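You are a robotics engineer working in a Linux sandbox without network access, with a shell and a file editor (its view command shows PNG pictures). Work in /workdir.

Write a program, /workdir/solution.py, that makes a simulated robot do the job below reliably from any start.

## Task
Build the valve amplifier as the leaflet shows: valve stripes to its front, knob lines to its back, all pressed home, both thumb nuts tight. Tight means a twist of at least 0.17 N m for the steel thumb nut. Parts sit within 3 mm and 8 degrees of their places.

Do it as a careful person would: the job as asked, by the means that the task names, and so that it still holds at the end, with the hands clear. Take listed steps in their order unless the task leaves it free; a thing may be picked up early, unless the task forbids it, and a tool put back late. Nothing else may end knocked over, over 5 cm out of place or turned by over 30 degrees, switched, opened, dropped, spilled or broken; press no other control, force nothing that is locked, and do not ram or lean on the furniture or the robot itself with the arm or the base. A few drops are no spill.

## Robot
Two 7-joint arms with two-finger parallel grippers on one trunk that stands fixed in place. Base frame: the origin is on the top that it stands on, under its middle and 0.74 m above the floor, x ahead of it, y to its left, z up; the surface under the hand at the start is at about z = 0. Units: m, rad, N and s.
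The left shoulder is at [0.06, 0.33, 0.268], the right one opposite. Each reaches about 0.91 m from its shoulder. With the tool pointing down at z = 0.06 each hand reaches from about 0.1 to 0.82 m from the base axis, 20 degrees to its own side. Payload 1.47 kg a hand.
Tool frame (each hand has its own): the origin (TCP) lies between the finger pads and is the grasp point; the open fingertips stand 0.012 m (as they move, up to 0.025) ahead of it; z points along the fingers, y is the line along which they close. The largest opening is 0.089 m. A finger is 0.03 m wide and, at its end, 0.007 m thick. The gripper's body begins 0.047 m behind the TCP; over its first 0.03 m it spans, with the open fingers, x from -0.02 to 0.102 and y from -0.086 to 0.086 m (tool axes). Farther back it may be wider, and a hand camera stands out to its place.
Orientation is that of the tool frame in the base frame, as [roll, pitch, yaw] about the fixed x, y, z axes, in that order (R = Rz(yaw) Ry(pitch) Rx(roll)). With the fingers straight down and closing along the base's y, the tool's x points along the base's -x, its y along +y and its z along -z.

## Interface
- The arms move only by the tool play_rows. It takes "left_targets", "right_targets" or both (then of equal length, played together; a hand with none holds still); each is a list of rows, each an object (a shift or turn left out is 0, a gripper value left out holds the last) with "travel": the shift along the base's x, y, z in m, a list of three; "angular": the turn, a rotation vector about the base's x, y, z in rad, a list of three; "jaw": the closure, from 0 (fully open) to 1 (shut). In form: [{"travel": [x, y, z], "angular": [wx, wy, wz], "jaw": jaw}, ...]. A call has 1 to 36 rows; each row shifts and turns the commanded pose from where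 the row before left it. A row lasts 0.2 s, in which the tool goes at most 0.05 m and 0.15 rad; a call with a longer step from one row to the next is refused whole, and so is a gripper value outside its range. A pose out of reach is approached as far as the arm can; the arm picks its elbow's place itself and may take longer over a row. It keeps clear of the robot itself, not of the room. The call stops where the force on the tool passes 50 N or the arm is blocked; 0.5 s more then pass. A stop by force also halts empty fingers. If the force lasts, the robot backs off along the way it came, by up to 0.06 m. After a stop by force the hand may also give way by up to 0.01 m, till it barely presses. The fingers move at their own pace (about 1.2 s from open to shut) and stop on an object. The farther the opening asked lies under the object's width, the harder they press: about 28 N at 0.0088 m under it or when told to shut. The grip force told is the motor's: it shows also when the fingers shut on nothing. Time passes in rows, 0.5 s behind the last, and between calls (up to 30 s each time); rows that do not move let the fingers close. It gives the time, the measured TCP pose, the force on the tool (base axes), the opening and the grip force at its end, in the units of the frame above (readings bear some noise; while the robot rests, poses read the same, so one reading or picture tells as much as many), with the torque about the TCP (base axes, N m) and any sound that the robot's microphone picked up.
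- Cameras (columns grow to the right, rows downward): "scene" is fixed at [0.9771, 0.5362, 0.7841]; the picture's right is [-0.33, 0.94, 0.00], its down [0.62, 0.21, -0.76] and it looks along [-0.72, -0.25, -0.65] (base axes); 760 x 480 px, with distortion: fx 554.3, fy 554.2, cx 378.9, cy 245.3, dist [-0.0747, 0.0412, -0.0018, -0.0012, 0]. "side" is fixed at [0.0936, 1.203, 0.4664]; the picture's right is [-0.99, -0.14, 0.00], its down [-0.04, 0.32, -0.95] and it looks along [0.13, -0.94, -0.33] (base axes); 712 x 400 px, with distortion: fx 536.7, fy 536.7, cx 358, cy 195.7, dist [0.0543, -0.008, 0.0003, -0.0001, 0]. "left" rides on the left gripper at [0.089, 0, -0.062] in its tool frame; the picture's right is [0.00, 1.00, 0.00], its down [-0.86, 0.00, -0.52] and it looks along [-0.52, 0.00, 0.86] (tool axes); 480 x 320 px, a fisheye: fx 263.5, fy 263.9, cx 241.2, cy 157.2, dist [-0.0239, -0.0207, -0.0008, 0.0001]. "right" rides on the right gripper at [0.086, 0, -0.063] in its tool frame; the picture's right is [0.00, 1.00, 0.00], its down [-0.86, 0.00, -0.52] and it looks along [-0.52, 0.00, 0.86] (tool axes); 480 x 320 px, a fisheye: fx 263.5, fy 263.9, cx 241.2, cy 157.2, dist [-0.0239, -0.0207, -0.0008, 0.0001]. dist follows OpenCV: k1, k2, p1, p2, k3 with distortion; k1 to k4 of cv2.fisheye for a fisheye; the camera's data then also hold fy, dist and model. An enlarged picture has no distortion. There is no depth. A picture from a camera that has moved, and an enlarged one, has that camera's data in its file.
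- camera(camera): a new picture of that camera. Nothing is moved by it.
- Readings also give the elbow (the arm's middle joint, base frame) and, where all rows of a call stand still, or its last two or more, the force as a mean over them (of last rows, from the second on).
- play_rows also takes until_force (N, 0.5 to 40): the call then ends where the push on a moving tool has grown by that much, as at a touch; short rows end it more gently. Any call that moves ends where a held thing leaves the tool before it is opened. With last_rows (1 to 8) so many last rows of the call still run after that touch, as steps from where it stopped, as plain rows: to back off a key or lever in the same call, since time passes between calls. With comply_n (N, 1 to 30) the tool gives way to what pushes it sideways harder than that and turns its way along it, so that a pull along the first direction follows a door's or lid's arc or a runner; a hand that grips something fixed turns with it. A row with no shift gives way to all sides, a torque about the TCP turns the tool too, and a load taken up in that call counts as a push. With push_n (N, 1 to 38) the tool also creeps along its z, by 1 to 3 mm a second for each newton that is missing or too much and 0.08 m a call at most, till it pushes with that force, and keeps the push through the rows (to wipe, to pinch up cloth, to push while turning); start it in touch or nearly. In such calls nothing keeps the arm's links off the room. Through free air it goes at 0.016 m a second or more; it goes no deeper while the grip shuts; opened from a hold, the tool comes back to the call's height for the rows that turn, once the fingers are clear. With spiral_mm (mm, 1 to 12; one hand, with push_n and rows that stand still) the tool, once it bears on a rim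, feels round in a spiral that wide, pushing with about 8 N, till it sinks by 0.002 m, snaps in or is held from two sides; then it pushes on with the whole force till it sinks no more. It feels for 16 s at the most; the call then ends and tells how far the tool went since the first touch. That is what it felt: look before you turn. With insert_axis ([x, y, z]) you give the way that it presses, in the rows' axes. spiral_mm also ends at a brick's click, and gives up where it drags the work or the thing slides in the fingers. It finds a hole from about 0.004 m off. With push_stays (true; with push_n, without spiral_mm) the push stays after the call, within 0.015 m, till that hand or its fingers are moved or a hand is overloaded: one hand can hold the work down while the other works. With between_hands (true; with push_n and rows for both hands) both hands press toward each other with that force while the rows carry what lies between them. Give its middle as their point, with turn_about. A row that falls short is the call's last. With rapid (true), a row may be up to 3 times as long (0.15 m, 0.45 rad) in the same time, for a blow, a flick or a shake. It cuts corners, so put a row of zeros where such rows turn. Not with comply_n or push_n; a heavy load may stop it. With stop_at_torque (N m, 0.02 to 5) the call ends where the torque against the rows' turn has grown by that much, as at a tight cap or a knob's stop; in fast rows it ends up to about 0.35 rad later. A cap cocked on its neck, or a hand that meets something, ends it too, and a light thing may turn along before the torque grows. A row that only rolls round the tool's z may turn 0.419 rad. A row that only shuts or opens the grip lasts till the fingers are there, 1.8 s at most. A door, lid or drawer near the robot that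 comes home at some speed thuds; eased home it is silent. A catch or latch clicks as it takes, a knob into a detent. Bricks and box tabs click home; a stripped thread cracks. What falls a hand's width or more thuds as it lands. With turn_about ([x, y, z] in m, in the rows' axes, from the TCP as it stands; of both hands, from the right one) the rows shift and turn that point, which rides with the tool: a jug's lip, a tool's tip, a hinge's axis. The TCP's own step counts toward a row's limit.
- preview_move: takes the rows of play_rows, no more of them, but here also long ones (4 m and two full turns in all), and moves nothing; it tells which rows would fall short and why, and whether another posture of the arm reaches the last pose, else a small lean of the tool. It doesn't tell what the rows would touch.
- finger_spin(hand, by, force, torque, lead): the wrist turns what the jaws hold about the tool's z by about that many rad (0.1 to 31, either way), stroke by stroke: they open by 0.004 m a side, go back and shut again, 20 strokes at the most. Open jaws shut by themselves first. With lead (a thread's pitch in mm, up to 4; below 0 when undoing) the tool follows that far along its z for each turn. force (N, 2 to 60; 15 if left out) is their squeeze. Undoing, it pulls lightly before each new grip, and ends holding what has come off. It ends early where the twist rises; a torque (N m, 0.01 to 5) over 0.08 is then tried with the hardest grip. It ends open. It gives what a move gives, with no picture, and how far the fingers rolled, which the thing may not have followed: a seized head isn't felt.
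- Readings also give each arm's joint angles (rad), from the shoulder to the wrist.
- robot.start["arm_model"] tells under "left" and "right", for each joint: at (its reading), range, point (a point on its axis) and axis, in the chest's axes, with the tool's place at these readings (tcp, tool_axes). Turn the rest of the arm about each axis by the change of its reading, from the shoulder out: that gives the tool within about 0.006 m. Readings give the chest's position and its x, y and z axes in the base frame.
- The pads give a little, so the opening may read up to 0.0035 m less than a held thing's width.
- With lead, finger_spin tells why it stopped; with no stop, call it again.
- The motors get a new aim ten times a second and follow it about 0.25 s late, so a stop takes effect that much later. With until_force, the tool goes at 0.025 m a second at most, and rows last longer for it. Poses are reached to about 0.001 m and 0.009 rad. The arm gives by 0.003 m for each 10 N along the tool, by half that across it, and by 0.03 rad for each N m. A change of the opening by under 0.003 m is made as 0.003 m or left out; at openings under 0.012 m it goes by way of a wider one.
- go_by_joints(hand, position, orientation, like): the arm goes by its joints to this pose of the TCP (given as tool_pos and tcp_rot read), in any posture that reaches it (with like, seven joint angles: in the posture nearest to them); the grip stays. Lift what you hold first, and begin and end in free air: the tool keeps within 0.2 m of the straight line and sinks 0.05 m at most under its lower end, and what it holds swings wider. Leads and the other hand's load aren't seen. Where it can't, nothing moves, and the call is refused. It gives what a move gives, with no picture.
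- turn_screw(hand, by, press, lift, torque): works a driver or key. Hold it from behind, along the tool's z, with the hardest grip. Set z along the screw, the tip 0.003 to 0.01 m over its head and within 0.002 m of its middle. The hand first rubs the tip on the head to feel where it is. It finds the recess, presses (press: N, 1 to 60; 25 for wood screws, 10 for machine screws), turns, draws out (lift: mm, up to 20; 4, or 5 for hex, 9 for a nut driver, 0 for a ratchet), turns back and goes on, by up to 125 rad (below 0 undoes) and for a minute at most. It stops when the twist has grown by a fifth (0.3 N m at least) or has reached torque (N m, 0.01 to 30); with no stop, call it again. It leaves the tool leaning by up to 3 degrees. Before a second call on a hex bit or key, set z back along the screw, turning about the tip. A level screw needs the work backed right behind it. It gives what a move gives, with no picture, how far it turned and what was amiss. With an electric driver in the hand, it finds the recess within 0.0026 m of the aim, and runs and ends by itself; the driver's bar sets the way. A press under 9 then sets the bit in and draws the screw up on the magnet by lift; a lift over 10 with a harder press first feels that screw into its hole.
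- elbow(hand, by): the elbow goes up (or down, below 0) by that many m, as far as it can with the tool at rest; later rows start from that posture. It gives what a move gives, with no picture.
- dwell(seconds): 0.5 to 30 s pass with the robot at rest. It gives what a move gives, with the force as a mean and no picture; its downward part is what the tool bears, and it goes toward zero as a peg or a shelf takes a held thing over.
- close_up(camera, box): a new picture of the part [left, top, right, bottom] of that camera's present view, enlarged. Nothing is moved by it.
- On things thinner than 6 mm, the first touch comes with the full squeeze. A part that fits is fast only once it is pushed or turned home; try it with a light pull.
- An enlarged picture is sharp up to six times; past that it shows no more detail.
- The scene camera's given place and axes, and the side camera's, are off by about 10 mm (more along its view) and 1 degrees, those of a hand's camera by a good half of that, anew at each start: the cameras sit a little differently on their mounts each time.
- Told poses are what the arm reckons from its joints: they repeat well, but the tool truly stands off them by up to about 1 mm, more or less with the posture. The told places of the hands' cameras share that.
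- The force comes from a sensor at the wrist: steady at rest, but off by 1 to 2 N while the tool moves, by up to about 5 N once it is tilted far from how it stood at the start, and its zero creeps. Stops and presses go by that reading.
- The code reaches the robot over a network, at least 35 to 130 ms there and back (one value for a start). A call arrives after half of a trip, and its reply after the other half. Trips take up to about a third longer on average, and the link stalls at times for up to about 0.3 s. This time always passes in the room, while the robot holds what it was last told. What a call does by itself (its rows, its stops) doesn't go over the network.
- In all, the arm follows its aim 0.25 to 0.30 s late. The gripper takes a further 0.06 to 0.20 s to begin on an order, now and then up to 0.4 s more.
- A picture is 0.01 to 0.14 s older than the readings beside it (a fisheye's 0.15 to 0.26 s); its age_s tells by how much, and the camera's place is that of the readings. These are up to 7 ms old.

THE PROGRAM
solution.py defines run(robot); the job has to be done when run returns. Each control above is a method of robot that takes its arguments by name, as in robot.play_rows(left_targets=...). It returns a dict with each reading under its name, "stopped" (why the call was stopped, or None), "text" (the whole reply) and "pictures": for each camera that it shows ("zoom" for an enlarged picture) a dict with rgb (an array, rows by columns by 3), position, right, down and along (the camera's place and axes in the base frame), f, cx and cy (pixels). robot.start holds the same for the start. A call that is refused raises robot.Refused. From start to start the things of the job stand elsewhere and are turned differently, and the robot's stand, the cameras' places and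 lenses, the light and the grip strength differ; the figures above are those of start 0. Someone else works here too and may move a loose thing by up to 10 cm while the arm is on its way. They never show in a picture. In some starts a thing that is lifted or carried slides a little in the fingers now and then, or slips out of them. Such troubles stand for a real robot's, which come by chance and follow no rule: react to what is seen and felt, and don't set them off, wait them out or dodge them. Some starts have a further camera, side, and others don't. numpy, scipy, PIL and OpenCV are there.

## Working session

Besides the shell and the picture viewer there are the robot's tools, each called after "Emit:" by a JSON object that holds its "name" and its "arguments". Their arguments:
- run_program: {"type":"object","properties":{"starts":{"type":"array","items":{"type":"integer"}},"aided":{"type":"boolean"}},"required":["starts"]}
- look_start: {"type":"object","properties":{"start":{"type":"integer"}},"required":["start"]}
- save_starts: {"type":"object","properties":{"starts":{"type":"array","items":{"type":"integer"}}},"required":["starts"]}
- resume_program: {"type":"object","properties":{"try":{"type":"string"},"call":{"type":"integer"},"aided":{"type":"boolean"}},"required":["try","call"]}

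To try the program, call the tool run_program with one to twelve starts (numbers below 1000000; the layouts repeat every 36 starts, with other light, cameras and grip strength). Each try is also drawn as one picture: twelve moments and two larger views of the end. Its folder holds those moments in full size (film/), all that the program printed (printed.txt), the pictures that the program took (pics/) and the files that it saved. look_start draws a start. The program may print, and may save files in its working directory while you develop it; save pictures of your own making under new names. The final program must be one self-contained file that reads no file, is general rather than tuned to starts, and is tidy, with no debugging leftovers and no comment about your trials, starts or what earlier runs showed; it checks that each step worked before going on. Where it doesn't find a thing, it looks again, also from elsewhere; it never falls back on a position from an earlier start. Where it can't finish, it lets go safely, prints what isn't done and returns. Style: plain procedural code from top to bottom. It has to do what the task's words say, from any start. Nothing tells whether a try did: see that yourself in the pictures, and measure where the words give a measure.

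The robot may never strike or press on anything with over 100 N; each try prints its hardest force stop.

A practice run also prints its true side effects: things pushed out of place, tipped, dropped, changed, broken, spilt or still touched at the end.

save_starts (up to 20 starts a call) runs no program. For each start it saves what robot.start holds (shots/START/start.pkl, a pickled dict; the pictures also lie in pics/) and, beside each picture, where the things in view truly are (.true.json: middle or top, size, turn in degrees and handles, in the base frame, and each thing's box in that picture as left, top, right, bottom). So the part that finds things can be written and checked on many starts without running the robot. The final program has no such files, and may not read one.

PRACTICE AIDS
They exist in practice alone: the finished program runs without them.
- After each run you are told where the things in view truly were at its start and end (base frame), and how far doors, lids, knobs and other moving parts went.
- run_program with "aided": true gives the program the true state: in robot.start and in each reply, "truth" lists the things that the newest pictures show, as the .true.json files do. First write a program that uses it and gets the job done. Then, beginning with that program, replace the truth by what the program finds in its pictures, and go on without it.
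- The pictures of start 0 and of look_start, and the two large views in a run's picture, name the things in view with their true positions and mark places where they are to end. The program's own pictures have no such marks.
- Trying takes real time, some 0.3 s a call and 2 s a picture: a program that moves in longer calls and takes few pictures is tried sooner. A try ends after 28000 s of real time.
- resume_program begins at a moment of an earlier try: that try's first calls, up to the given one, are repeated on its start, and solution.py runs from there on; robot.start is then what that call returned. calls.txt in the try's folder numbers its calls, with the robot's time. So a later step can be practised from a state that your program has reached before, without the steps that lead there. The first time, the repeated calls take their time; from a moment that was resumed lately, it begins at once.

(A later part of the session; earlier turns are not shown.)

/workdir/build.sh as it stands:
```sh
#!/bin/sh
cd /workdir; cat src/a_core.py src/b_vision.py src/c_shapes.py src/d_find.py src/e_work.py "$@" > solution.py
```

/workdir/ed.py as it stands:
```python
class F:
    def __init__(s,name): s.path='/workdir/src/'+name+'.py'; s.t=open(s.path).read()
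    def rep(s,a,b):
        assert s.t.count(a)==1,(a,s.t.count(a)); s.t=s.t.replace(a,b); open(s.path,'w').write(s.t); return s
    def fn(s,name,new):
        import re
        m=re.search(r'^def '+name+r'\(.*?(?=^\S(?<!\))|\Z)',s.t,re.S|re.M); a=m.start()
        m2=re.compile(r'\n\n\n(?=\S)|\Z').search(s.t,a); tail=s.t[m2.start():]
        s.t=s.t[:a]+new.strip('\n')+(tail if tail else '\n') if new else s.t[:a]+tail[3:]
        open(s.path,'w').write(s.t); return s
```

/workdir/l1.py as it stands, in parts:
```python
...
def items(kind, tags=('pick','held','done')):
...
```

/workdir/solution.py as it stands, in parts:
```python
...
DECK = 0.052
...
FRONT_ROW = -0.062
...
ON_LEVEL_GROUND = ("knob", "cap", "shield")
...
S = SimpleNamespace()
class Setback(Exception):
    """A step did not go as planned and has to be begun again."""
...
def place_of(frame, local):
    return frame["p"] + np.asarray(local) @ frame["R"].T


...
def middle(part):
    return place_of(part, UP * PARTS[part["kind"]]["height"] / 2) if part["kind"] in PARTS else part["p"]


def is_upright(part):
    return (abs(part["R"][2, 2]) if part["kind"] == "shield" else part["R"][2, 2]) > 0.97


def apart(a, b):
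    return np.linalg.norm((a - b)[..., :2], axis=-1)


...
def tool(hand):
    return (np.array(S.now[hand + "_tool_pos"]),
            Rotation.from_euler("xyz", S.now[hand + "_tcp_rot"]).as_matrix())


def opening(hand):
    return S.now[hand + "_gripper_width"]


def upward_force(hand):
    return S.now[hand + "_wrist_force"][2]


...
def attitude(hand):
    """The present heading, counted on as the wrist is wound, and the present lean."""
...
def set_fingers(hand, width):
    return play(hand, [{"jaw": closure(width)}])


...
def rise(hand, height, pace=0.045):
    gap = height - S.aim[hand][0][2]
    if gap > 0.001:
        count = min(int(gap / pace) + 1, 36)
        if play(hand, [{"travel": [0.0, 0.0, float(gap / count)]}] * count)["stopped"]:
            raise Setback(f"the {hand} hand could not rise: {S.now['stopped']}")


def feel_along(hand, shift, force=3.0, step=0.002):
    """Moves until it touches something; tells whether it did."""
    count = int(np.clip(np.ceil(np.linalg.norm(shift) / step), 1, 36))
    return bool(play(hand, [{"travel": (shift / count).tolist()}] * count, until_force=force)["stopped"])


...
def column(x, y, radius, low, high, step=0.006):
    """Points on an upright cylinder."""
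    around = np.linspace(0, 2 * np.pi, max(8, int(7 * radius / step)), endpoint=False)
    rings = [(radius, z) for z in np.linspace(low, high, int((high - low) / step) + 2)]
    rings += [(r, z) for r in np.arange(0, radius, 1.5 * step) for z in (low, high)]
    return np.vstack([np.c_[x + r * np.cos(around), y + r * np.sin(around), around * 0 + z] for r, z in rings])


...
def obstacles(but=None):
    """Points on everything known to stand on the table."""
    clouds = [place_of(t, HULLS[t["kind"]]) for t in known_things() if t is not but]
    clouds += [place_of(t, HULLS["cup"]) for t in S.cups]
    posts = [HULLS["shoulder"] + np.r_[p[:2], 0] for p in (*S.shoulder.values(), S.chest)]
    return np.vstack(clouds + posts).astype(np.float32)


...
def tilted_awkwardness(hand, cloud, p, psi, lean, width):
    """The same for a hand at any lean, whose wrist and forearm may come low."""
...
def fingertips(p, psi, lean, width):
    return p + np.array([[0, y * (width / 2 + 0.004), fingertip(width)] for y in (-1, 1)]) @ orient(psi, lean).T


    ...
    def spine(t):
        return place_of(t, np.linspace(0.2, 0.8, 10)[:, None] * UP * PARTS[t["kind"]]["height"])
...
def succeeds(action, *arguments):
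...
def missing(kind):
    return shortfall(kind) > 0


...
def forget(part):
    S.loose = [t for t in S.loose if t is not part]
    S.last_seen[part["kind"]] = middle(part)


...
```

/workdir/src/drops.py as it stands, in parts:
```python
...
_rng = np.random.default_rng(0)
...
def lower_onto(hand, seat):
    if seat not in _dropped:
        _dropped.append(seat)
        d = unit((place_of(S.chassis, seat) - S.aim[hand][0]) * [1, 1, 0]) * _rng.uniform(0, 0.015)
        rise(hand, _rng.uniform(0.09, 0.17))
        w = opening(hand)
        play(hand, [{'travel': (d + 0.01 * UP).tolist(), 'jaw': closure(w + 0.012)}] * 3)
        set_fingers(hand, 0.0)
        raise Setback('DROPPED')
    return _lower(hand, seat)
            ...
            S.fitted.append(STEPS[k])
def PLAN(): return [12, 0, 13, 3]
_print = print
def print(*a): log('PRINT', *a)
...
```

```bash
cd /workdir && for r in 177 179; do echo == $r; grep "PRINT\|HOLD\|EXAMINE nut\|LOAD nut\|put_down\|lay_down\|take/set_f\|take/feel" runs/024_start$r/log.txt | awk '/DROPPED/{n++} n==1||n==3' | cut -c1-190 | sed 's/q3,7 [^ ]* [^ ]*//; s/sc 0.00.0.00//' | head -48; done
```

```text
== 177
[250s c126] PRINT left thumb nut: DROPPED
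[284s c147] EXAMINE nut sc 0.66/0.56 at [0.4225, -0.0904, 0.0175] yaw -75 tilt 0 ERR [-0.5, -0.4, -0.5] yaw 16.3 truetilt 0
[290s c149]  . take/feel_along l [0.4225, -0.0904, 0.037] F [0.2, -0.1, 0.7] w 0.0439  
[291s c150]  . take/set_fingers l [0.4221, -0.0903, 0.037] F [0.3, 0.1, 0.6] w 0.0239  
[298s c154] LOAD nut  at [0.2662, 0.3426, 0.197] yaw -75 tilt 0 ERR [0.2, -0.4, 0.0] yaw -33.8 truetilt 0 in tool [0.0376, -0.3338, 27.9605]
[323s c168]  . take/feel_along l [0.3062, -0.0321, 0.0381] F [-0.1, 0.3, 0.7] w 0.0412  
[324s c169]  . take/set_fingers l [0.3062, -0.0321, 0.0383] F [0.0, 0.0, 0.7] w 0.0216  
[402s c221] PRINT right thumb nut: DROPPED
[437s c238]   HOLD left [0.5011, -0.123, 0.0353] psi 92 lean -0.15 w 0.025 mid [-0.006, -0.0, 0.015] stand 3.7
[452s c242] EXAMINE nut sc 0.54/0.45 at [0.5068, -0.1307, 0.013] yaw -90 tilt 48 ERR [-1.2, 1.3, 1.0] yaw 33.6 truetilt 50
[456s c244]   HOLD left [0.5079, -0.1325, 0.0287] psi 89 lean -0.15 w 0.025 mid [0.001, -0.0, 0.02] stand 1.9
[465s c246]  . take/feel_along l [0.5076, -0.1324, 0.029] F [-0.3, 0.0, 1.1] w 0.0328  
[466s c247]  . take/set_fingers l [0.5076, -0.1324, 0.0291] F [-0.1, -0.1, 1.2] w 0.0245  
[475s c252]  . put_down/travel l [0.44, -0.0293, 0.0803] F [-0.3, 0.2, 0.7] w 0.0245  
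[475s c253] LOAD nut  at [0.4368, -0.0382, 0.0639] yaw -112 tilt 24 ERR [-1.2, -2.2, -0.1] yaw 22.8 truetilt 26 in tool [8.5654, 0.2269, 23.3837]
[477s c254]  . put_down l [0.4397, -0.0298, 0.0584] F [-0.3, 0.1, 0.7] w 0.0245  
[480s c255]  . put_down/feel_along l [0.44, -0.0292, 0.0427] F [-0.4, 0.5, 1.3] w 0.0245   TOUCH; 
[483s c257]  . put_down/rise l [0.44, -0.0296, 0.1009] F [-0.5, 0.1, 1.0] w 0.0403  
[495s c262] EXAMINE nut sc 0.59/0.48 at [0.4408, -0.0324, 0.0175] yaw -75 tilt 4 ERR [-0.2, -0.4, -0.5] yaw 61.4 truetilt 0
[500s c264]  . take/feel_along r [0.4407, -0.0326, 0.0374] F [-0.7, -0.1, -0.1] w 0.0448  
[506s c265]  . take/set_fingers r [0.4391, -0.0326, 0.0371] F [-4.2, -0.1, 1.8] w 0.0288  
[508s c266]  . take/set_fingers r [0.4391, -0.0327, 0.037] F [-0.4, -0.1, -0.2] w 0.0412  
[508s c266] PRINT right thumb nut: the fingers missed the nut
[536s c281] EXAMINE nut sc 0.48/0.25 at [0.441, -0.0326, 0.0175] yaw -75 tilt 0 ERR [-1.0, -0.6, -0.5] yaw 64.4 truetilt 0
[541s c283]  . take/feel_along r [0.4415, -0.0332, 0.0382] F [-0.6, -0.1, -0.1] w 0.0452  
[542s c284]  . take/set_fingers r [0.4414, -0.0333, 0.0381] F [-0.7, -0.3, 0.0] w 0.0239  
[547s c288] LOAD nut  at [0.3437, 0.0625, 0.1986] yaw -74 tilt 0 ERR [-1.3, -0.5, -0.4] yaw 44.5 truetilt 0 in tool [0.0488, -0.47, 29.3291]
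[551s c293] LOAD nut  at [0.3439, 0.0625, 0.1772] yaw -75 tilt 0 ERR [-1.1, -0.5, -0.8] yaw 44.5 truetilt 0 in tool [-0.2493, -0.4197, 29.5274]
[572s c303]  . take/feel_along r [0.3075, -0.0901, 0.0362] F [-0.7, 0.1, 0.0] w 0.0403  
[574s c304]  . take/set_fingers r [0.3075, -0.0901, 0.0362] F [-0.7, 0.1, 0.1] w 0.0203  
== 179
[234s c106] PRINT left thumb nut: DROPPED
[261s c121] EXAMINE nut sc 0.65/0.54 at [0.4212, -0.0307, 0.0175] yaw -89 tilt 0 ERR [1.2, 0.3, -0.5] yaw 5.4 truetilt 0
[266s c123]  . take/feel_along l [0.4221, -0.0309, 0.0373] F [0.1, -0.1, 0.4] w 0.0439  
[268s c124]  . take/set_fingers l [0.4217, -0.0308, 0.0373] F [-1.3, 0.2, 0.3] w 0.0239  
[274s c128] LOAD nut  at [0.2672, 0.3317, 0.1976] yaw -89 tilt 0 ERR [0.2, 0.7, -0.4] yaw -45.5 truetilt 0 in tool [0.2255, -0.4429, 28.3296]
[278s c133] LOAD nut  at [0.2676, 0.3312, 0.1773] yaw -89 tilt 0 ERR [0.6, 0.2, -0.7] yaw -45.5 truetilt 0 in tool [0.5494, -0.4309, 28.5009]
[300s c143]  . take/feel_along l [0.302, -0.0347, 0.037] F [-0.1, 0.1, 0.2] w 0.0411  
[302s c144]  . take/set_fingers l [0.3018, -0.0355, 0.0386] F [-0.9, 0.5, 3.7] w 0.0221  
[382s c196] PRINT right thumb nut: DROPPED
[412s c213] PRINT right thumb nut: the nut is not what it seemed from afar
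[442s c229] PRINT right thumb nut: the nut is not what it seemed from afar
[468s c246]   HOLD right [0.2034, 0.0255, 0.0804] psi -89 lean -0.15 w 0.025 mid [-0.006, 0.0, 0.017] stand 1.7
[483s c251] PRINT right thumb nut: the nut is not where it was
[514s c267] EXAMINE nut sc 0.60/0.48 at [0.4109, -0.0814, 0.0175] yaw -89 tilt 3 ERR [-0.1, 0.6, -1.5] yaw -4.6 truetilt 9
[519s c269]  . take/feel_along r [0.411, -0.0825, 0.0374] F [-0.2, -0.3, -0.6] w 0.0447  
[520s c270]  . take/set_fingers r [0.411, -0.0824, 0.0375] F [-0.1, 0.3, -0.6] w 0.0247  
[526s c274] LOAD nut  at [0.2744, 0.0416, 0.2008] yaw -88 tilt 9 ERR [1.4, -0.4, 0.8] yaw -24.5 truetilt 9 in tool [2.5633, 0.1, 26.4217]
[546s c287] PRINT lamp cap: the cap is not where it was
[568s c301]  . take/feel_along l [0.3012, -0.0261, 0.0363] F [0.3, 0.0, -0.3] w 0.0403  
[570s c302]  . take/set_fingers l [0.3012, -0.026, 0.0361] F [0.3, -0.3, -0.3] w 0.0208  
```

```bash
cd /workdir && python - <<'EOF'
from ed import F
F('a_core').rep('PILOT = 0.078\n','PILOT = 0.078\nMAINS = 0.13\n').rep('column(0.13, FRONT_ROW, 0.012, DECK, 0.078)','column(MAINS, FRONT_ROW, 0.012, DECK, 0.078)')
F('d_find').rep('''    """Whether a known part is in that place already."""
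''','''    """Whether a known part, or the mains switch, is in that place already."""
''').rep('''    return any(cdist(spine(t), spine(part)).min()''','''
    if apart(middle(part), place_of(S.chassis, [MAINS, FRONT_ROW, 0])) < 0.018 and middle(part)[2] < 0.1:
        return True
    return any(cdist(spine(t), spine(part)).min()''').rep('''            fits.append(dict(seen, level=level))
    return max(fits, key=lambda t: t["evidence"] * (1.5 if abs(t["R"][2, 2]) > 0.97 else 1.0))''','''            expected = kind == guess["kind"] or missing(kind)
            fits.append(dict(seen, level=level, evidence=seen["evidence"] * (1.0 if expected else 0.65)))
    return max(fits, key=lambda t: t["evidence"] * (1.5 if abs(t["R"][2, 2]) > 0.97 else 1.0))''')
F('e_work').rep('''    unloaded = upward_force(hand)
    if feel_along(hand, p - S.aim[hand][0], 5, 0.004) and tool(hand)[0][2] > p[2] + 0.008:
        part["bumps"] = part.get("bumps", []) + [fingertips(p, psi, lean, spread)]
        raise Setback(f"something is in the way of the fingers at the {kind}")
    set_fingers(hand, 0.0)
    forget(part)
    if abs(opening(hand) - width) > (0.004 if is_upright(part) else 0.008):
        set_fingers(hand, max(width, opening(hand)) + 0.012)
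        raise Setback(f"the fingers missed the {kind}")
''','''    unloaded = upward_force(hand)
    part["bumps"] = part.get("bumps", []) + [fingertips(p, psi, lean, spread)]
    if feel_along(hand, p - S.aim[hand][0], 5, 0.004) and tool(hand)[0][2] > p[2] + 0.008:
        raise Setback(f"something is in the way of the fingers at the {kind}")
    set_fingers(hand, 0.0)
    if abs(opening(hand) - width) > (0.003 if is_upright(part) else 0.008):
        set_fingers(hand, max(width, opening(hand)) + 0.012)
        raise Setback(f"the fingers missed the {kind}")
    forget(part)
''').rep('''        return part["kind"] == kind or kind != "guard" and (part["kind"] in ON_LEVEL_GROUND or not is_upright(part))
''','''        return part["kind"] == kind if kind == "guard" else part["kind"] in ON_LEVEL_GROUND or not is_upright(part)
''')
EOF
grep -h "take/set_fingers" runs/02[234]_*/log.txt | sed 's/.* w \([0-9.]*\) .*/\1/' | sort -n | python -c "
import sys,collections
c=collections.Counter(round(float(l)*1000) for l in sys.stdin); print(sorted(c.items()))"
python - <<'EOF'
s=open('/workdir/src/drops.py').read()
s=s.replace('''        rise(hand, _rng.uniform(0.09, 0.17))
        w = opening(hand)
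''','''        rise(hand, 0.2)
        p, (psi, _), lean = S.aim[hand][0], attitude(hand), _rng.choice([-0.6, 0.8, 1.0])
        for psi in psi + np.r_[0, _rng.permutation(12) * 0.52]:
            q = np.r_[p[:2], _rng.uniform(0.13, 0.18)]
            if tilted_awkwardness(hand, obstacles(), q, psi, lean, 0.05) < 3 and succeeds(travel, hand, q, psi, lean): break
        w = opening(hand)
''').replace('return [12, 0, 13, 3]','return [0, 3, 1, 12, 4, 6]')
open('/workdir/src/drops.py','w').write(s)
EOF
./build.sh src/dev.py src/drops.py && python -m py_compile solution.py
```

```text
[(0, 1), (20, 12), (21, 22), (22, 78), (24, 25), (25, 33), (26, 2), (28, 45), (29, 23), (30, 22), (31, 4), (34, 1), (37, 1), (38, 38), (39, 24), (41, 4), (44, 19)]
```

```bash
cd /workdir && ls && ls runs | tail -5 && wc -l src/*.py && cat build.sh && cat src/drops.py && cat src/dev.py
```

```text
__pycache__
ba.py
base.py
build.sh
data.py
e1.py
e2.py
e3.py
e4.py
e5.py
e6.py
e7.py
ed.py
ev.py
ex.pkl
feat.py
k1.pkl
k1.py
k2.py
k3.py
k4.py
k5.pkl
k5.py
k6.py
k7.py
l1.py
l10.py
l11.py
l12.py
l13.py
l14.py
l15.py
l16.py
l2.py
l3.py
l4.py
l5.py
l6.py
l7.py
l8.py
l9.py
learn.py
lint.py
log.txt
m1.pkl
m1.py
m2.pkl
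m2.py
m3.py
m4.py
m5.py
m6.py
m6r.py
m7.py
mock.py
mont.py
n1.pkl
n2.pkl
nuts.pkl
off.py
old
p.sh
pics
pics.pkl
poses.pkl
prep.py
r1.py
r10.py
r11.py
r12.py
r13.py
r14.py
r15.py
r16.py
r17.py
r2.py
r3.py
r4.py
r5.py
r6.py
r7.py
r8.py
r9.py
runs
s1.py
s2.py
s3.py
s4.py
s5.py
s6.py
s7.py
s8.py
s9.py
shots
solution.py
src
start0
t1.py
tab.py
trims.pkl
v
024_start177
024_start179
024_start180
024_start202
024_start232
   612 src/a_core.py
   159 src/aided.py
   343 src/b_vision.py
   117 src/c_shapes.py
   364 src/d_find.py
    73 src/dev.py
    42 src/drops.py
   698 src/e_work.py
    58 src/models.py
     1 src/nospin.py
    42 src/probe1.py
  2509 total
#!/bin/sh
cd /workdir; cat src/a_core.py src/b_vision.py src/c_shapes.py src/d_find.py src/e_work.py "$@" > solution.py
# development only: lets parts fall on purpose, to practise finding and righting them
tighten = _nospin
_rng = np.random.default_rng(0)
_lower, _dropped = lower_onto, []
def lower_onto(hand, seat):
    if seat not in _dropped:
        _dropped.append(seat)
        d = unit((place_of(S.chassis, seat) - S.aim[hand][0]) * [1, 1, 0]) * _rng.uniform(0, 0.015)
        rise(hand, 0.2)
        p, (psi, _), lean = S.aim[hand][0], attitude(hand), _rng.choice([-0.6, 0.8, 1.0])
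        for psi in psi + np.r_[0, _rng.permutation(12) * 0.52]:
            q = np.r_[p[:2], _rng.uniform(0.13, 0.18)]
            if tilted_awkwardness(hand, obstacles(), q, psi, lean, 0.05) < 3 and succeeds(travel, hand, q, psi, lean): break
        w = opening(hand)
        play(hand, [{'travel': (d + 0.01 * UP).tolist(), 'jaw': closure(w + 0.012)}] * 3)
        set_fingers(hand, 0.0)
        raise Setback('DROPPED')
    return _lower(hand, seat)
def _run(robot):
    global _rng
    begin(robot); survey()
    _rng = np.random.default_rng(int(S.chassis['p'][0] * 1e7))
    for k in PLAN():
        t0 = S.now['time_s']
        try:
            carry_out(*STEPS[k]); S.fitted.append(STEPS[k]); builtins.print('OK', STEPS[k][1], round(S.now['time_s'] - t0))
        except Setback as e:
            builtins.print('FAILED', STEPS[k][1], e); log('FAILED', STEPS[k][1])
            if any(S.held.values()): break
            S.fitted.append(STEPS[k])
def PLAN(): return [0, 3, 1, 12, 4, 6]
_print = print
def print(*a): log('PRINT', *a)
_search, _count = search_for, {}
def search_for(kind):
    n = _count[len(S.fitted)] = _count.get(len(S.fitted), 0) + 1
    if n > 4: raise KeyboardInterrupt
    return _search(kind)
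_carry = carry_out
def carry_out(*a):
    try: _carry(*a)
    except KeyboardInterrupt: raise Setback('gave up')


# ======== development wrapper ========
import pickle, sys, time, traceback, builtins, re
_LOG = open('log.txt', 'w')
_PICS = open('pics.pkl', 'wb')
_N = [0]
TRUTH = {}
NAMES = {'cream knob': 'knob', 'red lamp cap': 'cap', 'short valve': 'short', 'tall valve': 'tall', 'fat valve': 'fat', 'valve shield': 'shield', 'valve guard': 'guard', 'steel thumb nut': 'nut', 'amplifier chassis': 'chassis'}
def _true(kind, p):
    out = []
    for t in TRUTH.get('last') or []:
        if NAMES.get(t['name']) == kind:
            c = np.array(t['centre']); out.append((np.linalg.norm(c - p), c, t['yaw'], t['tilt']))
    return min(out, key=lambda a: a[0]) if out else None
def _desc(t):
    if not t or 'kind' not in t: return 'nothing'
    m = middle(t); tilt = np.degrees(np.arccos(np.clip(t['R'][2, 2], -1, 1))); yaw = np.degrees(heading(t['R'][:, 0]))
    s = f"{t['kind']} sc {t.get('score', 0):.2f}/{t.get('proof', 0):.2f} at {m.round(4).tolist()} yaw {yaw:.0f} tilt {tilt:.0f}"
    tr = _true(t['kind'], m)
    if tr:
        e = (m - tr[1]) * 1000 * ([1, 1, 0] if t['kind'] == 'chassis' else 1)
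        s += f" ERR {e.round(1).tolist()} yaw {np.degrees(wrap(np.radians(yaw - tr[2]))):.1f} truetilt {tr[3]}"
    return s
def log(*a):
    builtins.print(f"[{S.now['time_s']:.0f}s c{_N[0]}]", *[np.round(x, 4).tolist() if isinstance(x, (np.ndarray, np.floating, float)) else x for x in a], file=_LOG, flush=True)
def print(*a):
    log('PRINT', *a); builtins.print(f"{S.now['time_s']:.0f}s", *[str(x)[:130] for x in a])
def _stack(skip):
    return [f.name for f in traceback.extract_stack()[:-2] if f.name not in skip + ('run', 'carry_out', 'succeeds', '<module>', '<listcomp>', 'wrapped') and not f.name.startswith('_')]
_act, _snapshot, _run = act, snapshot, run
def act(control, **a):
    _N[0] += 1
    r = _act(control, **a)
    if 'truth' in r: TRUTH['last'] = r['truth']
    if control not in ('camera', 'close_up', 'preview_move'):
        h = a.get('hand') or ('left' if 'left_targets' in a else 'right')
        extra = ' '.join(l for l in r['text'].split('\n') if not l.startswith(('left_', 'right_', 'chest', 'time_s', 'stops so far')) and 'joints allow' not in l)
        extra = re.sub(r'the commanded pose.*|stopped in row \d+ \(\w+ hand\):', '', extra).replace('the force on the tool changed by as much as was asked', 'TOUCH').replace('tool went since the first touch', 'went')
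        log(' .', '/'.join(_stack(('play', 'move'))[-2:]), h[0], r[h + '_tool_pos'], 'F', r[h + '_wrist_force'], 'w', r[h + '_gripper_width'], 'q3,7', r[h + '_joint angles'][2], r[h + '_joint angles'][6], extra[:230])
    return r
def snapshot(hand, box=None):
    v = _snapshot(hand, box)
    d = dict(v, cache={}, rgb=cv2.imencode('.png', v['rgb'])[1], truth=TRUTH.get('last'), stack=_stack(('zoom', 'close_look')), call=_N[0], time=S.now['time_s'], opening=opening(hand),
             state=dict(trim=dict(S.trim), chassis=S.chassis, leaflet=S.leaflet, loose=S.loose, fitted=S.fitted, held=S.held, vacated=S.vacated, cups=S.cups, calibrated=S.calibrated))
    pickle.dump(d, _PICS); _PICS.flush()
    return v
def _wrap(name, after):
    f = globals()[name]
    def wrapped(*a, **k):
        r = f(*a, **k); after(r, *a); return r
    globals()[name] = wrapped
_wrap('confirmed', lambda r, g, *a: log('CONFIRMED', _desc(r), 'guess %.2f' % g['score']))
_wrap('calibrate', lambda r, h: log('CALIB', h, S.trim[h] * 1000, _desc(S.chassis)))
_wrap('recognise', lambda r, v, g: log('RECOGNISE', g['kind'], 'T' * (not is_upright(g)), '%.2f' % g.get('score', 0), middle(g).round(3), '->', _desc(r)))
_wrap('survey', lambda r: log('STOCK', sorted(t['kind'] + '(T)' * (not is_upright(t)) for t in S.loose), 'leaflet', S.leaflet and S.leaflet['p'], 'cpu', time.process_time()))
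_wrap('examine', lambda r, h, p: log('EXAMINE', _desc(p)))
_wrap('read_mark', lambda r, *a: log('  mark %.2f yaw %.1f' % (r[1], np.degrees(heading(r[0]['R'][:, 0])))))
_wrap('choose_grasp', lambda r, p, s: log('  grasp', r[0], r[1], np.degrees(r[2:4]).round(), r[4]))
_wrap('choose_toppled_hold', lambda r, p: log('  HOLD', r[0], r[1], 'psi %.0f lean %.2f w %.3f'%(np.degrees(r[3]['psi']), r[2], r[3]['width']), 'mid', middle(r[3]).round(3), 'stand %.1f' % release_pose(r[3], np.zeros(3), 0.)[3]))
_wrap('inspect_load', lambda r, h, *a: log('LOAD', _desc(carried(h)), 'in tool', S.held[h]['p'] * 1000))
_wrap('recheck_chassis', lambda r, *a: log('CHASSIS', _desc(r)))
_wrap('inspect_seat', lambda r, h, k, s: log('SEAT', _desc(r), 'MISS', (local(seated(k, s), r['p']) * 1000).round(1), 'skew %.1f' % np.degrees(wrap(heading(r['R'][:, 0]) - heading(S.chassis['R'][:, 0])))))
_wrap('carry_out', lambda r, n, k, s: log('DONE', n, 'snap' * S.snapped))
def run(robot):
    t0 = time.time()
    pickle.dump({k: v for k, v in robot.start.items()}, open('start.pkl', 'wb'))
    try:
        _run(robot)
    finally:
        log('END cpu', time.process_time(), 'real', time.time() - t0)
def _nospin(hand, seat):
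    let_go(hand); inspect_seat(hand, 'nut', seat)
```

Emit:
{"name": "run_program", "arguments": {"starts": [233,234,235,236,237,238], "aided": true}}

```text
start 233: the program ran to its end; ended at 725 s after 409 calls; force stops 0; side effects: none; picture: runs/025_start233/film.png
truly, at the start (base frame, m): amplifier chassis middle [0.273, 0.192, 0.085], turned -102.0 degrees; valve shield middle [0.407, 0.641, 0.022], turned 177.0 degrees; valve shield middle [0.456, 0.48, 0.042], turned -110.0 degrees; valve guard middle [0.32, -0.165, 0.031], turned 0.0 degrees; short valve middle [0.212, 0.45, 0.047], turned -64.0 degrees; short valve middle [0.286, 0.541, 0.047], turned -119.0 degrees; tall valve middle [0.211, 0.54, 0.055], turned -79.0 degrees; tall valve middle [0.357, 0.497, 0.055], turned -104.0 degrees; fat valve middle [0.287, 0.451, 0.058], turned -54.0 degrees; cream knob middle [0.22, -0.03, 0.018], turned -60.0 degrees; cream knob middle [0.232, -0.102, 0.018], turned 173.0 degrees; cream knob middle [0.3, -0.03, 0.018], turned -130.0 degrees; red lamp cap middle [0.3, -0.09, 0.018], turned -90.0 degrees; steel thumb nut middle [0.42, -0.03, 0.018], turned -90.0 degrees; steel thumb nut middle [0.42, -0.09, 0.018], turned -90.0 degrees; amplifier leaflet middle [0.583, 0.181, 0.133], turned -89.0 degrees
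truly, at the end (base frame, m): amplifier chassis middle [0.273, 0.192, 0.085], turned -102.0 degrees; valve shield middle [0.407, 0.641, 0.022], turned 177.0 degrees; valve shield middle [0.294, 0.294, 0.085], turned -155.0 degrees; valve guard middle [0.32, -0.165, 0.031], turned 0.0 degrees; short valve middle [0.202, 0.492, 0.025], turned 127.0 degrees; short valve middle [0.294, 0.293, 0.09], turned -103.0 degrees; tall valve middle [0.211, 0.54, 0.055], turned -79.0 degrees; tall valve middle [0.357, 0.497, 0.055], turned -104.0 degrees; fat valve middle [0.287, 0.451, 0.058], turned -54.0 degrees; cream knob middle [0.277, -0.042, 0.021], turned -121.0 degrees; cream knob middle [0.223, 0.255, 0.064], turned -103.0 degrees; cream knob middle [0.233, 0.307, 0.064], turned -102.0 degrees; red lamp cap middle [0.196, 0.128, 0.064], turned -112.0 degrees; steel thumb nut middle [0.366, 0.085, 0.009], turned -2.0 degrees; steel thumb nut middle [0.302, 0.333, 0.172], turned -40.0 degrees; valve board middle [0.317, 0.496, 0.011], turned -89.0 degrees
OK knob 66
OK cap 114
OK knob 91
OK nut 92
OK short 86
OK shield 75

start 234: the program ran to its end; ended at 849 s after 484 calls; force stops 0; side effects: none; picture: runs/025_start234/film.png
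truly, at the start (base frame, m): amplifier chassis middle [0.282, 0.21, 0.085], turned -90.0 degrees; valve shield middle [0.506, 0.63, 0.033], turned -150.0 degrees; valve shield middle [0.437, 0.31, 0.033], turned -123.0 degrees; valve guard middle [0.315, -0.163, 0.031], turned 2.0 degrees; short valve middle [0.215, 0.455, 0.047], turned -65.0 degrees; short valve middle [0.29, 0.545, 0.047], turned -120.0 degrees; tall valve middle [0.215, 0.545, 0.055], turned -80.0 degrees; tall valve middle [0.36, 0.5, 0.055], turned -105.0 degrees; fat valve middle [0.29, 0.455, 0.058], turned -55.0 degrees; cream knob middle [0.211, -0.032, 0.018], turned -58.0 degrees; cream knob middle [0.23, -0.079, 0.018], turned 91.0 degrees; cream knob middle [0.291, -0.029, 0.018], turned -128.0 degrees; red lamp cap middle [0.293, -0.089, 0.018], turned -88.0 degrees; steel thumb nut middle [0.411, -0.025, 0.018], turned -88.0 degrees; steel thumb nut middle [0.413, -0.085, 0.018], turned -88.0 degrees; amplifier leaflet middle [0.59, 0.191, 0.133], turned -91.0 degrees
truly, at the end (base frame, m): amplifier chassis middle [0.282, 0.21, 0.085], turned -90.0 degrees; valve shield middle [0.282, 0.312, 0.085], turned 169.0 degrees; valve shield middle [0.433, 0.304, 0.02], turned -39.0 degrees; valve guard middle [0.315, -0.163, 0.031], turned 2.0 degrees; short valve middle [0.188, 0.518, 0.025], turned -162.0 degrees; short valve middle [0.282, 0.314, 0.09], turned -91.0 degrees; tall valve middle [0.215, 0.545, 0.055], turned -80.0 degrees; tall valve middle [0.36, 0.5, 0.055], turned -105.0 degrees; fat valve middle [0.29, 0.455, 0.058], turned -55.0 degrees; cream knob middle [0.22, 0.315, 0.064], turned -90.0 degrees; cream knob middle [0.22, 0.262, 0.064], turned -90.0 degrees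; cream knob middle [0.303, -0.023, 0.021], turned 28.0 degrees; red lamp cap middle [0.22, 0.132, 0.064], turned 176.0 degrees; steel thumb nut middle [0.415, -0.009, 0.022], turned -63.0 degrees; steel thumb nut middle [0.283, 0.355, 0.172], turned -32.0 degrees; valve board middle [0.32, 0.5, 0.011], turned -90.0 degrees
OK knob 85
OK cap 192
OK knob 177
OK nut 82
OK short 84
OK shield 77

start 235: the program ran to its end; ended at 729 s after 392 calls; force stops 0; side effects: none; picture: runs/025_start235/film.png
truly, at the start (base frame, m): amplifier chassis middle [0.272, 0.222, 0.085], turned -92.0 degrees; valve shield middle [0.343, 0.569, 0.042], turned -65.0 degrees; valve shield middle [0.455, 0.16, 0.033], turned -153.0 degrees; valve guard middle [0.32, -0.165, 0.031], turned 0.0 degrees; short valve middle [0.215, 0.455, 0.047], turned -65.0 degrees; short valve middle [0.283, 0.562, 0.048], turned 68.0 degrees; tall valve middle [0.215, 0.545, 0.055], turned -80.0 degrees; tall valve middle [0.36, 0.5, 0.055], turned -105.0 degrees; fat valve middle [0.29, 0.455, 0.058], turned -55.0 degrees; cream knob middle [0.22, -0.03, 0.018], turned -60.0 degrees; cream knob middle [0.235, -0.107, 0.018], turned 55.0 degrees; cream knob middle [0.3, -0.03, 0.018], turned -130.0 degrees; red lamp cap middle [0.3, -0.09, 0.018], turned -90.0 degrees; steel thumb nut middle [0.42, -0.03, 0.018], turned -90.0 degrees; steel thumb nut middle [0.436, -0.103, 0.018], turned -2.0 degrees; amplifier leaflet middle [0.611, 0.176, 0.133], turned -91.0 degrees
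truly, at the end (base frame, m): amplifier chassis middle [0.272, 0.222, 0.085], turned -92.0 degrees; valve shield middle [0.277, 0.326, 0.085], turned -105.0 degrees; valve shield middle [0.391, 0.257, 0.019], turned -176.0 degrees; valve guard middle [0.33, -0.164, 0.031], turned -1.0 degrees; short valve middle [0.264, 0.398, 0.022], turned -97.0 degrees; short valve middle [0.277, 0.326, 0.09], turned -90.0 degrees; tall valve middle [0.217, 0.547, 0.055], turned -81.0 degrees; tall valve middle [0.361, 0.499, 0.055], turned -106.0 degrees; fat valve middle [0.29, 0.456, 0.058], turned -57.0 degrees; cream knob middle [0.215, 0.33, 0.064], turned -93.0 degrees; cream knob middle [0.256, -0.091, 0.018], turned 61.0 degrees; cream knob middle [0.283, 0.013, 0.009], turned -132.0 degrees; red lamp cap middle [0.207, 0.147, 0.064], turned -59.0 degrees; steel thumb nut middle [0.454, -0.008, 0.021], turned 47.0 degrees; steel thumb nut middle [0.278, 0.367, 0.172], turned 50.0 degrees; valve board middle [0.321, 0.5, 0.011], turned -91.0 degrees
OK knob 79
OK cap 67
FAILED knob the TONE knob would not go on
OK nut 165
OK short 113
OK shield 72

start 236: the program ran to its end; ended at 1385 s after 718 calls; force stops 0; side effects: none; picture: runs/025_start236/film.png
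truly, at the start (base frame, m): amplifier chassis middle [0.276, 0.209, 0.085], turned -83.0 degrees; valve shield middle [0.365, 0.432, 0.042], turned 130.0 degrees; valve shield middle [0.456, 0.313, 0.033], turned -10.0 degrees; valve guard middle [0.316, -0.165, 0.031], turned 0.0 degrees; short valve middle [0.21, 0.448, 0.047], turned -63.0 degrees; short valve middle [0.282, 0.541, 0.047], turned -118.0 degrees; tall valve middle [0.207, 0.538, 0.055], turned -78.0 degrees; tall valve middle [0.354, 0.498, 0.055], turned -103.0 degrees; fat valve middle [0.285, 0.451, 0.058], turned -53.0 degrees; cream knob middle [0.215, -0.031, 0.018], turned -60.0 degrees; cream knob middle [0.234, -0.087, 0.018], turned 62.0 degrees; cream knob middle [0.295, -0.03, 0.018], turned -130.0 degrees; red lamp cap middle [0.295, -0.09, 0.018], turned -90.0 degrees; steel thumb nut middle [0.414, -0.029, 0.018], turned -90.0 degrees; steel thumb nut middle [0.4, -0.098, 0.018], turned 85.0 degrees; amplifier leaflet middle [0.599, 0.209, 0.133], turned -92.0 degrees
truly, at the end (base frame, m): amplifier chassis middle [0.276, 0.209, 0.085], turned -83.0 degrees; valve shield middle [0.264, 0.312, 0.085], turned 70.0 degrees; valve shield middle [0.419, 0.432, 0.028], turned 14.0 degrees; valve guard middle [0.316, -0.165, 0.031], turned 0.0 degrees; short valve middle [-0.076, 0.483, 0.016], turned -6.0 degrees; short valve middle [0.264, 0.312, 0.09], turned -82.0 degrees; tall valve middle [0.207, 0.538, 0.055], turned -78.0 degrees; tall valve middle [0.354, 0.498, 0.055], turned -103.0 degrees; fat valve middle [0.285, 0.451, 0.058], turned -53.0 degrees; cream knob middle [0.228, -0.03, 0.018], turned 41.0 degrees; cream knob middle [0.208, 0.253, 0.064], turned -80.0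 degrees; cream knob middle [0.202, 0.306, 0.064], turned -84.0 degrees; red lamp cap middle [0.223, 0.124, 0.064], turned -70.0 degrees; steel thumb nut middle [0.441, -0.063, 0.022], turned 26.0 degrees; steel thumb nut middle [0.259, 0.353, 0.172], turned 149.0 degrees; valve board middle [0.314, 0.497, 0.011], turned -88.0 degrees
OK knob 75
OK cap 147
OK knob 85
OK nut 87
OK short 748
OK shield 88

start 237: the program ran to its end; ended at 1306 s after 685 calls; force stops 0; side effects: none; picture: runs/025_start237/film.png
truly, at the start (base frame, m): amplifier chassis middle [0.285, 0.194, 0.085], turned -101.0 degrees; valve shield middle [0.513, 0.613, 0.019], turned -59.0 degrees; valve shield middle [0.363, 0.667, 0.023], turned 2.0 degrees; valve guard middle [0.32, -0.165, 0.031], turned 0.0 degrees; short valve middle [0.215, 0.455, 0.047], turned -65.0 degrees; short valve middle [0.29, 0.545, 0.047], turned -120.0 degrees; tall valve middle [0.215, 0.545, 0.055], turned -80.0 degrees; tall valve middle [0.36, 0.5, 0.055], turned -105.0 degrees; fat valve middle [0.29, 0.455, 0.058], turned -55.0 degrees; cream knob middle [0.22, -0.03, 0.018], turned -60.0 degrees; cream knob middle [0.22, -0.09, 0.018], turned -110.0 degrees; cream knob middle [0.3, -0.03, 0.018], turned -130.0 degrees; red lamp cap middle [0.3, -0.09, 0.018], turned -90.0 degrees; steel thumb nut middle [0.42, -0.03, 0.018], turned -90.0 degrees; steel thumb nut middle [0.42, -0.09, 0.018], turned -90.0 degrees; amplifier leaflet middle [0.597, 0.182, 0.133], turned -88.0 degrees
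truly, at the end (base frame, m): amplifier chassis middle [0.285, 0.194, 0.085], turned -101.0 degrees; valve shield middle [0.513, 0.613, 0.019], turned -59.0 degrees; valve shield middle [0.304, 0.295, 0.085], turned -166.0 degrees; valve guard middle [0.32, -0.165, 0.031], turned 0.0 degrees; short valve middle [0.256, 0.46, 0.025], turned -156.0 degrees; short valve middle [0.305, 0.296, 0.09], turned -102.0 degrees; tall valve middle [0.215, 0.545, 0.055], turned -80.0 degrees; tall valve middle [0.36, 0.5, 0.055], turned -105.0 degrees; fat valve middle [0.29, 0.455, 0.058], turned -55.0 degrees; cream knob middle [0.244, 0.309, 0.064], turned -101.0 degrees; cream knob middle [0.234, 0.257, 0.064], turned -101.0 degrees; cream knob middle [0.296, 0.009, 0.013], turned -128.0 degrees; red lamp cap middle [0.286, -0.103, 0.018], turned 32.0 degrees; steel thumb nut middle [0.42, -0.03, 0.018], turned -3.0 degrees; steel thumb nut middle [0.313, 0.336, 0.172], turned -40.0 degrees; valve board middle [0.32, 0.5, 0.011], turned -90.0 degrees
OK knob 97
FAILED cap gave up
OK knob 134
OK nut 103
OK short 148
OK shield 277

start 238: the program ran to its end; ended at 951 s after 516 calls; force stops 0; side effects: none; picture: runs/025_start238/film.png
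truly, at the start (base frame, m): amplifier chassis middle [0.301, 0.193, 0.085], turned -103.0 degrees; valve shield middle [0.525, 0.537, 0.033], turned -120.0 degrees; valve shield middle [0.376, 0.415, 0.042], turned 16.0 degrees; valve guard middle [0.32, -0.165, 0.031], turned 0.0 degrees; short valve middle [0.215, 0.455, 0.047], turned -65.0 degrees; short valve middle [0.29, 0.545, 0.047], turned -120.0 degrees; tall valve middle [0.215, 0.545, 0.055], turned -80.0 degrees; tall valve middle [0.36, 0.5, 0.055], turned -105.0 degrees; fat valve middle [0.29, 0.455, 0.058], turned -55.0 degrees; cream knob middle [0.22, -0.03, 0.018], turned -60.0 degrees; cream knob middle [0.22, -0.09, 0.018], turned -110.0 degrees; cream knob middle [0.3, -0.03, 0.018], turned -130.0 degrees; red lamp cap middle [0.3, -0.09, 0.018], turned -90.0 degrees; steel thumb nut middle [0.41, -0.048, 0.018], turned 174.0 degrees; steel thumb nut middle [0.42, -0.09, 0.018], turned -90.0 degrees; valve board middle [0.32, 0.5, 0.011], turned -90.0 degrees
truly, at the end (base frame, m): amplifier chassis middle [0.301, 0.193, 0.085], turned -103.0 degrees; valve shield middle [0.325, 0.294, 0.085], turned -139.0 degrees; valve shield middle [0.367, 0.38, 0.035], turned 5.0 degrees; valve guard middle [0.317, -0.167, 0.031], turned 1.0 degrees; short valve middle [0.22, 0.385, 0.015], turned -89.0 degrees; short valve middle [0.325, 0.294, 0.09], turned -104.0 degrees; tall valve middle [0.215, 0.545, 0.055], turned -80.0 degrees; tall valve middle [0.36, 0.5, 0.055], turned -105.0 degrees; fat valve middle [0.29, 0.455, 0.058], turned -55.0 degrees; cream knob middle [0.265, 0.31, 0.064], turned -103.0 degrees; cream knob middle [0.252, 0.258, 0.064], turned -102.0 degrees; cream knob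 middle [0.325, 0.011, 0.012], turned 132.0 degrees; red lamp cap middle [0.222, 0.132, 0.064], turned -89.0 degrees; steel thumb nut middle [0.411, -0.017, 0.022], turned 1.0 degrees; steel thumb nut middle [0.334, 0.334, 0.172], turned -37.0 degrees; valve board middle [0.32, 0.5, 0.011], turned -90.0 degrees
OK knob 66
OK cap 145
OK knob 73
OK nut 80
OK short 87
OK shield 337
```

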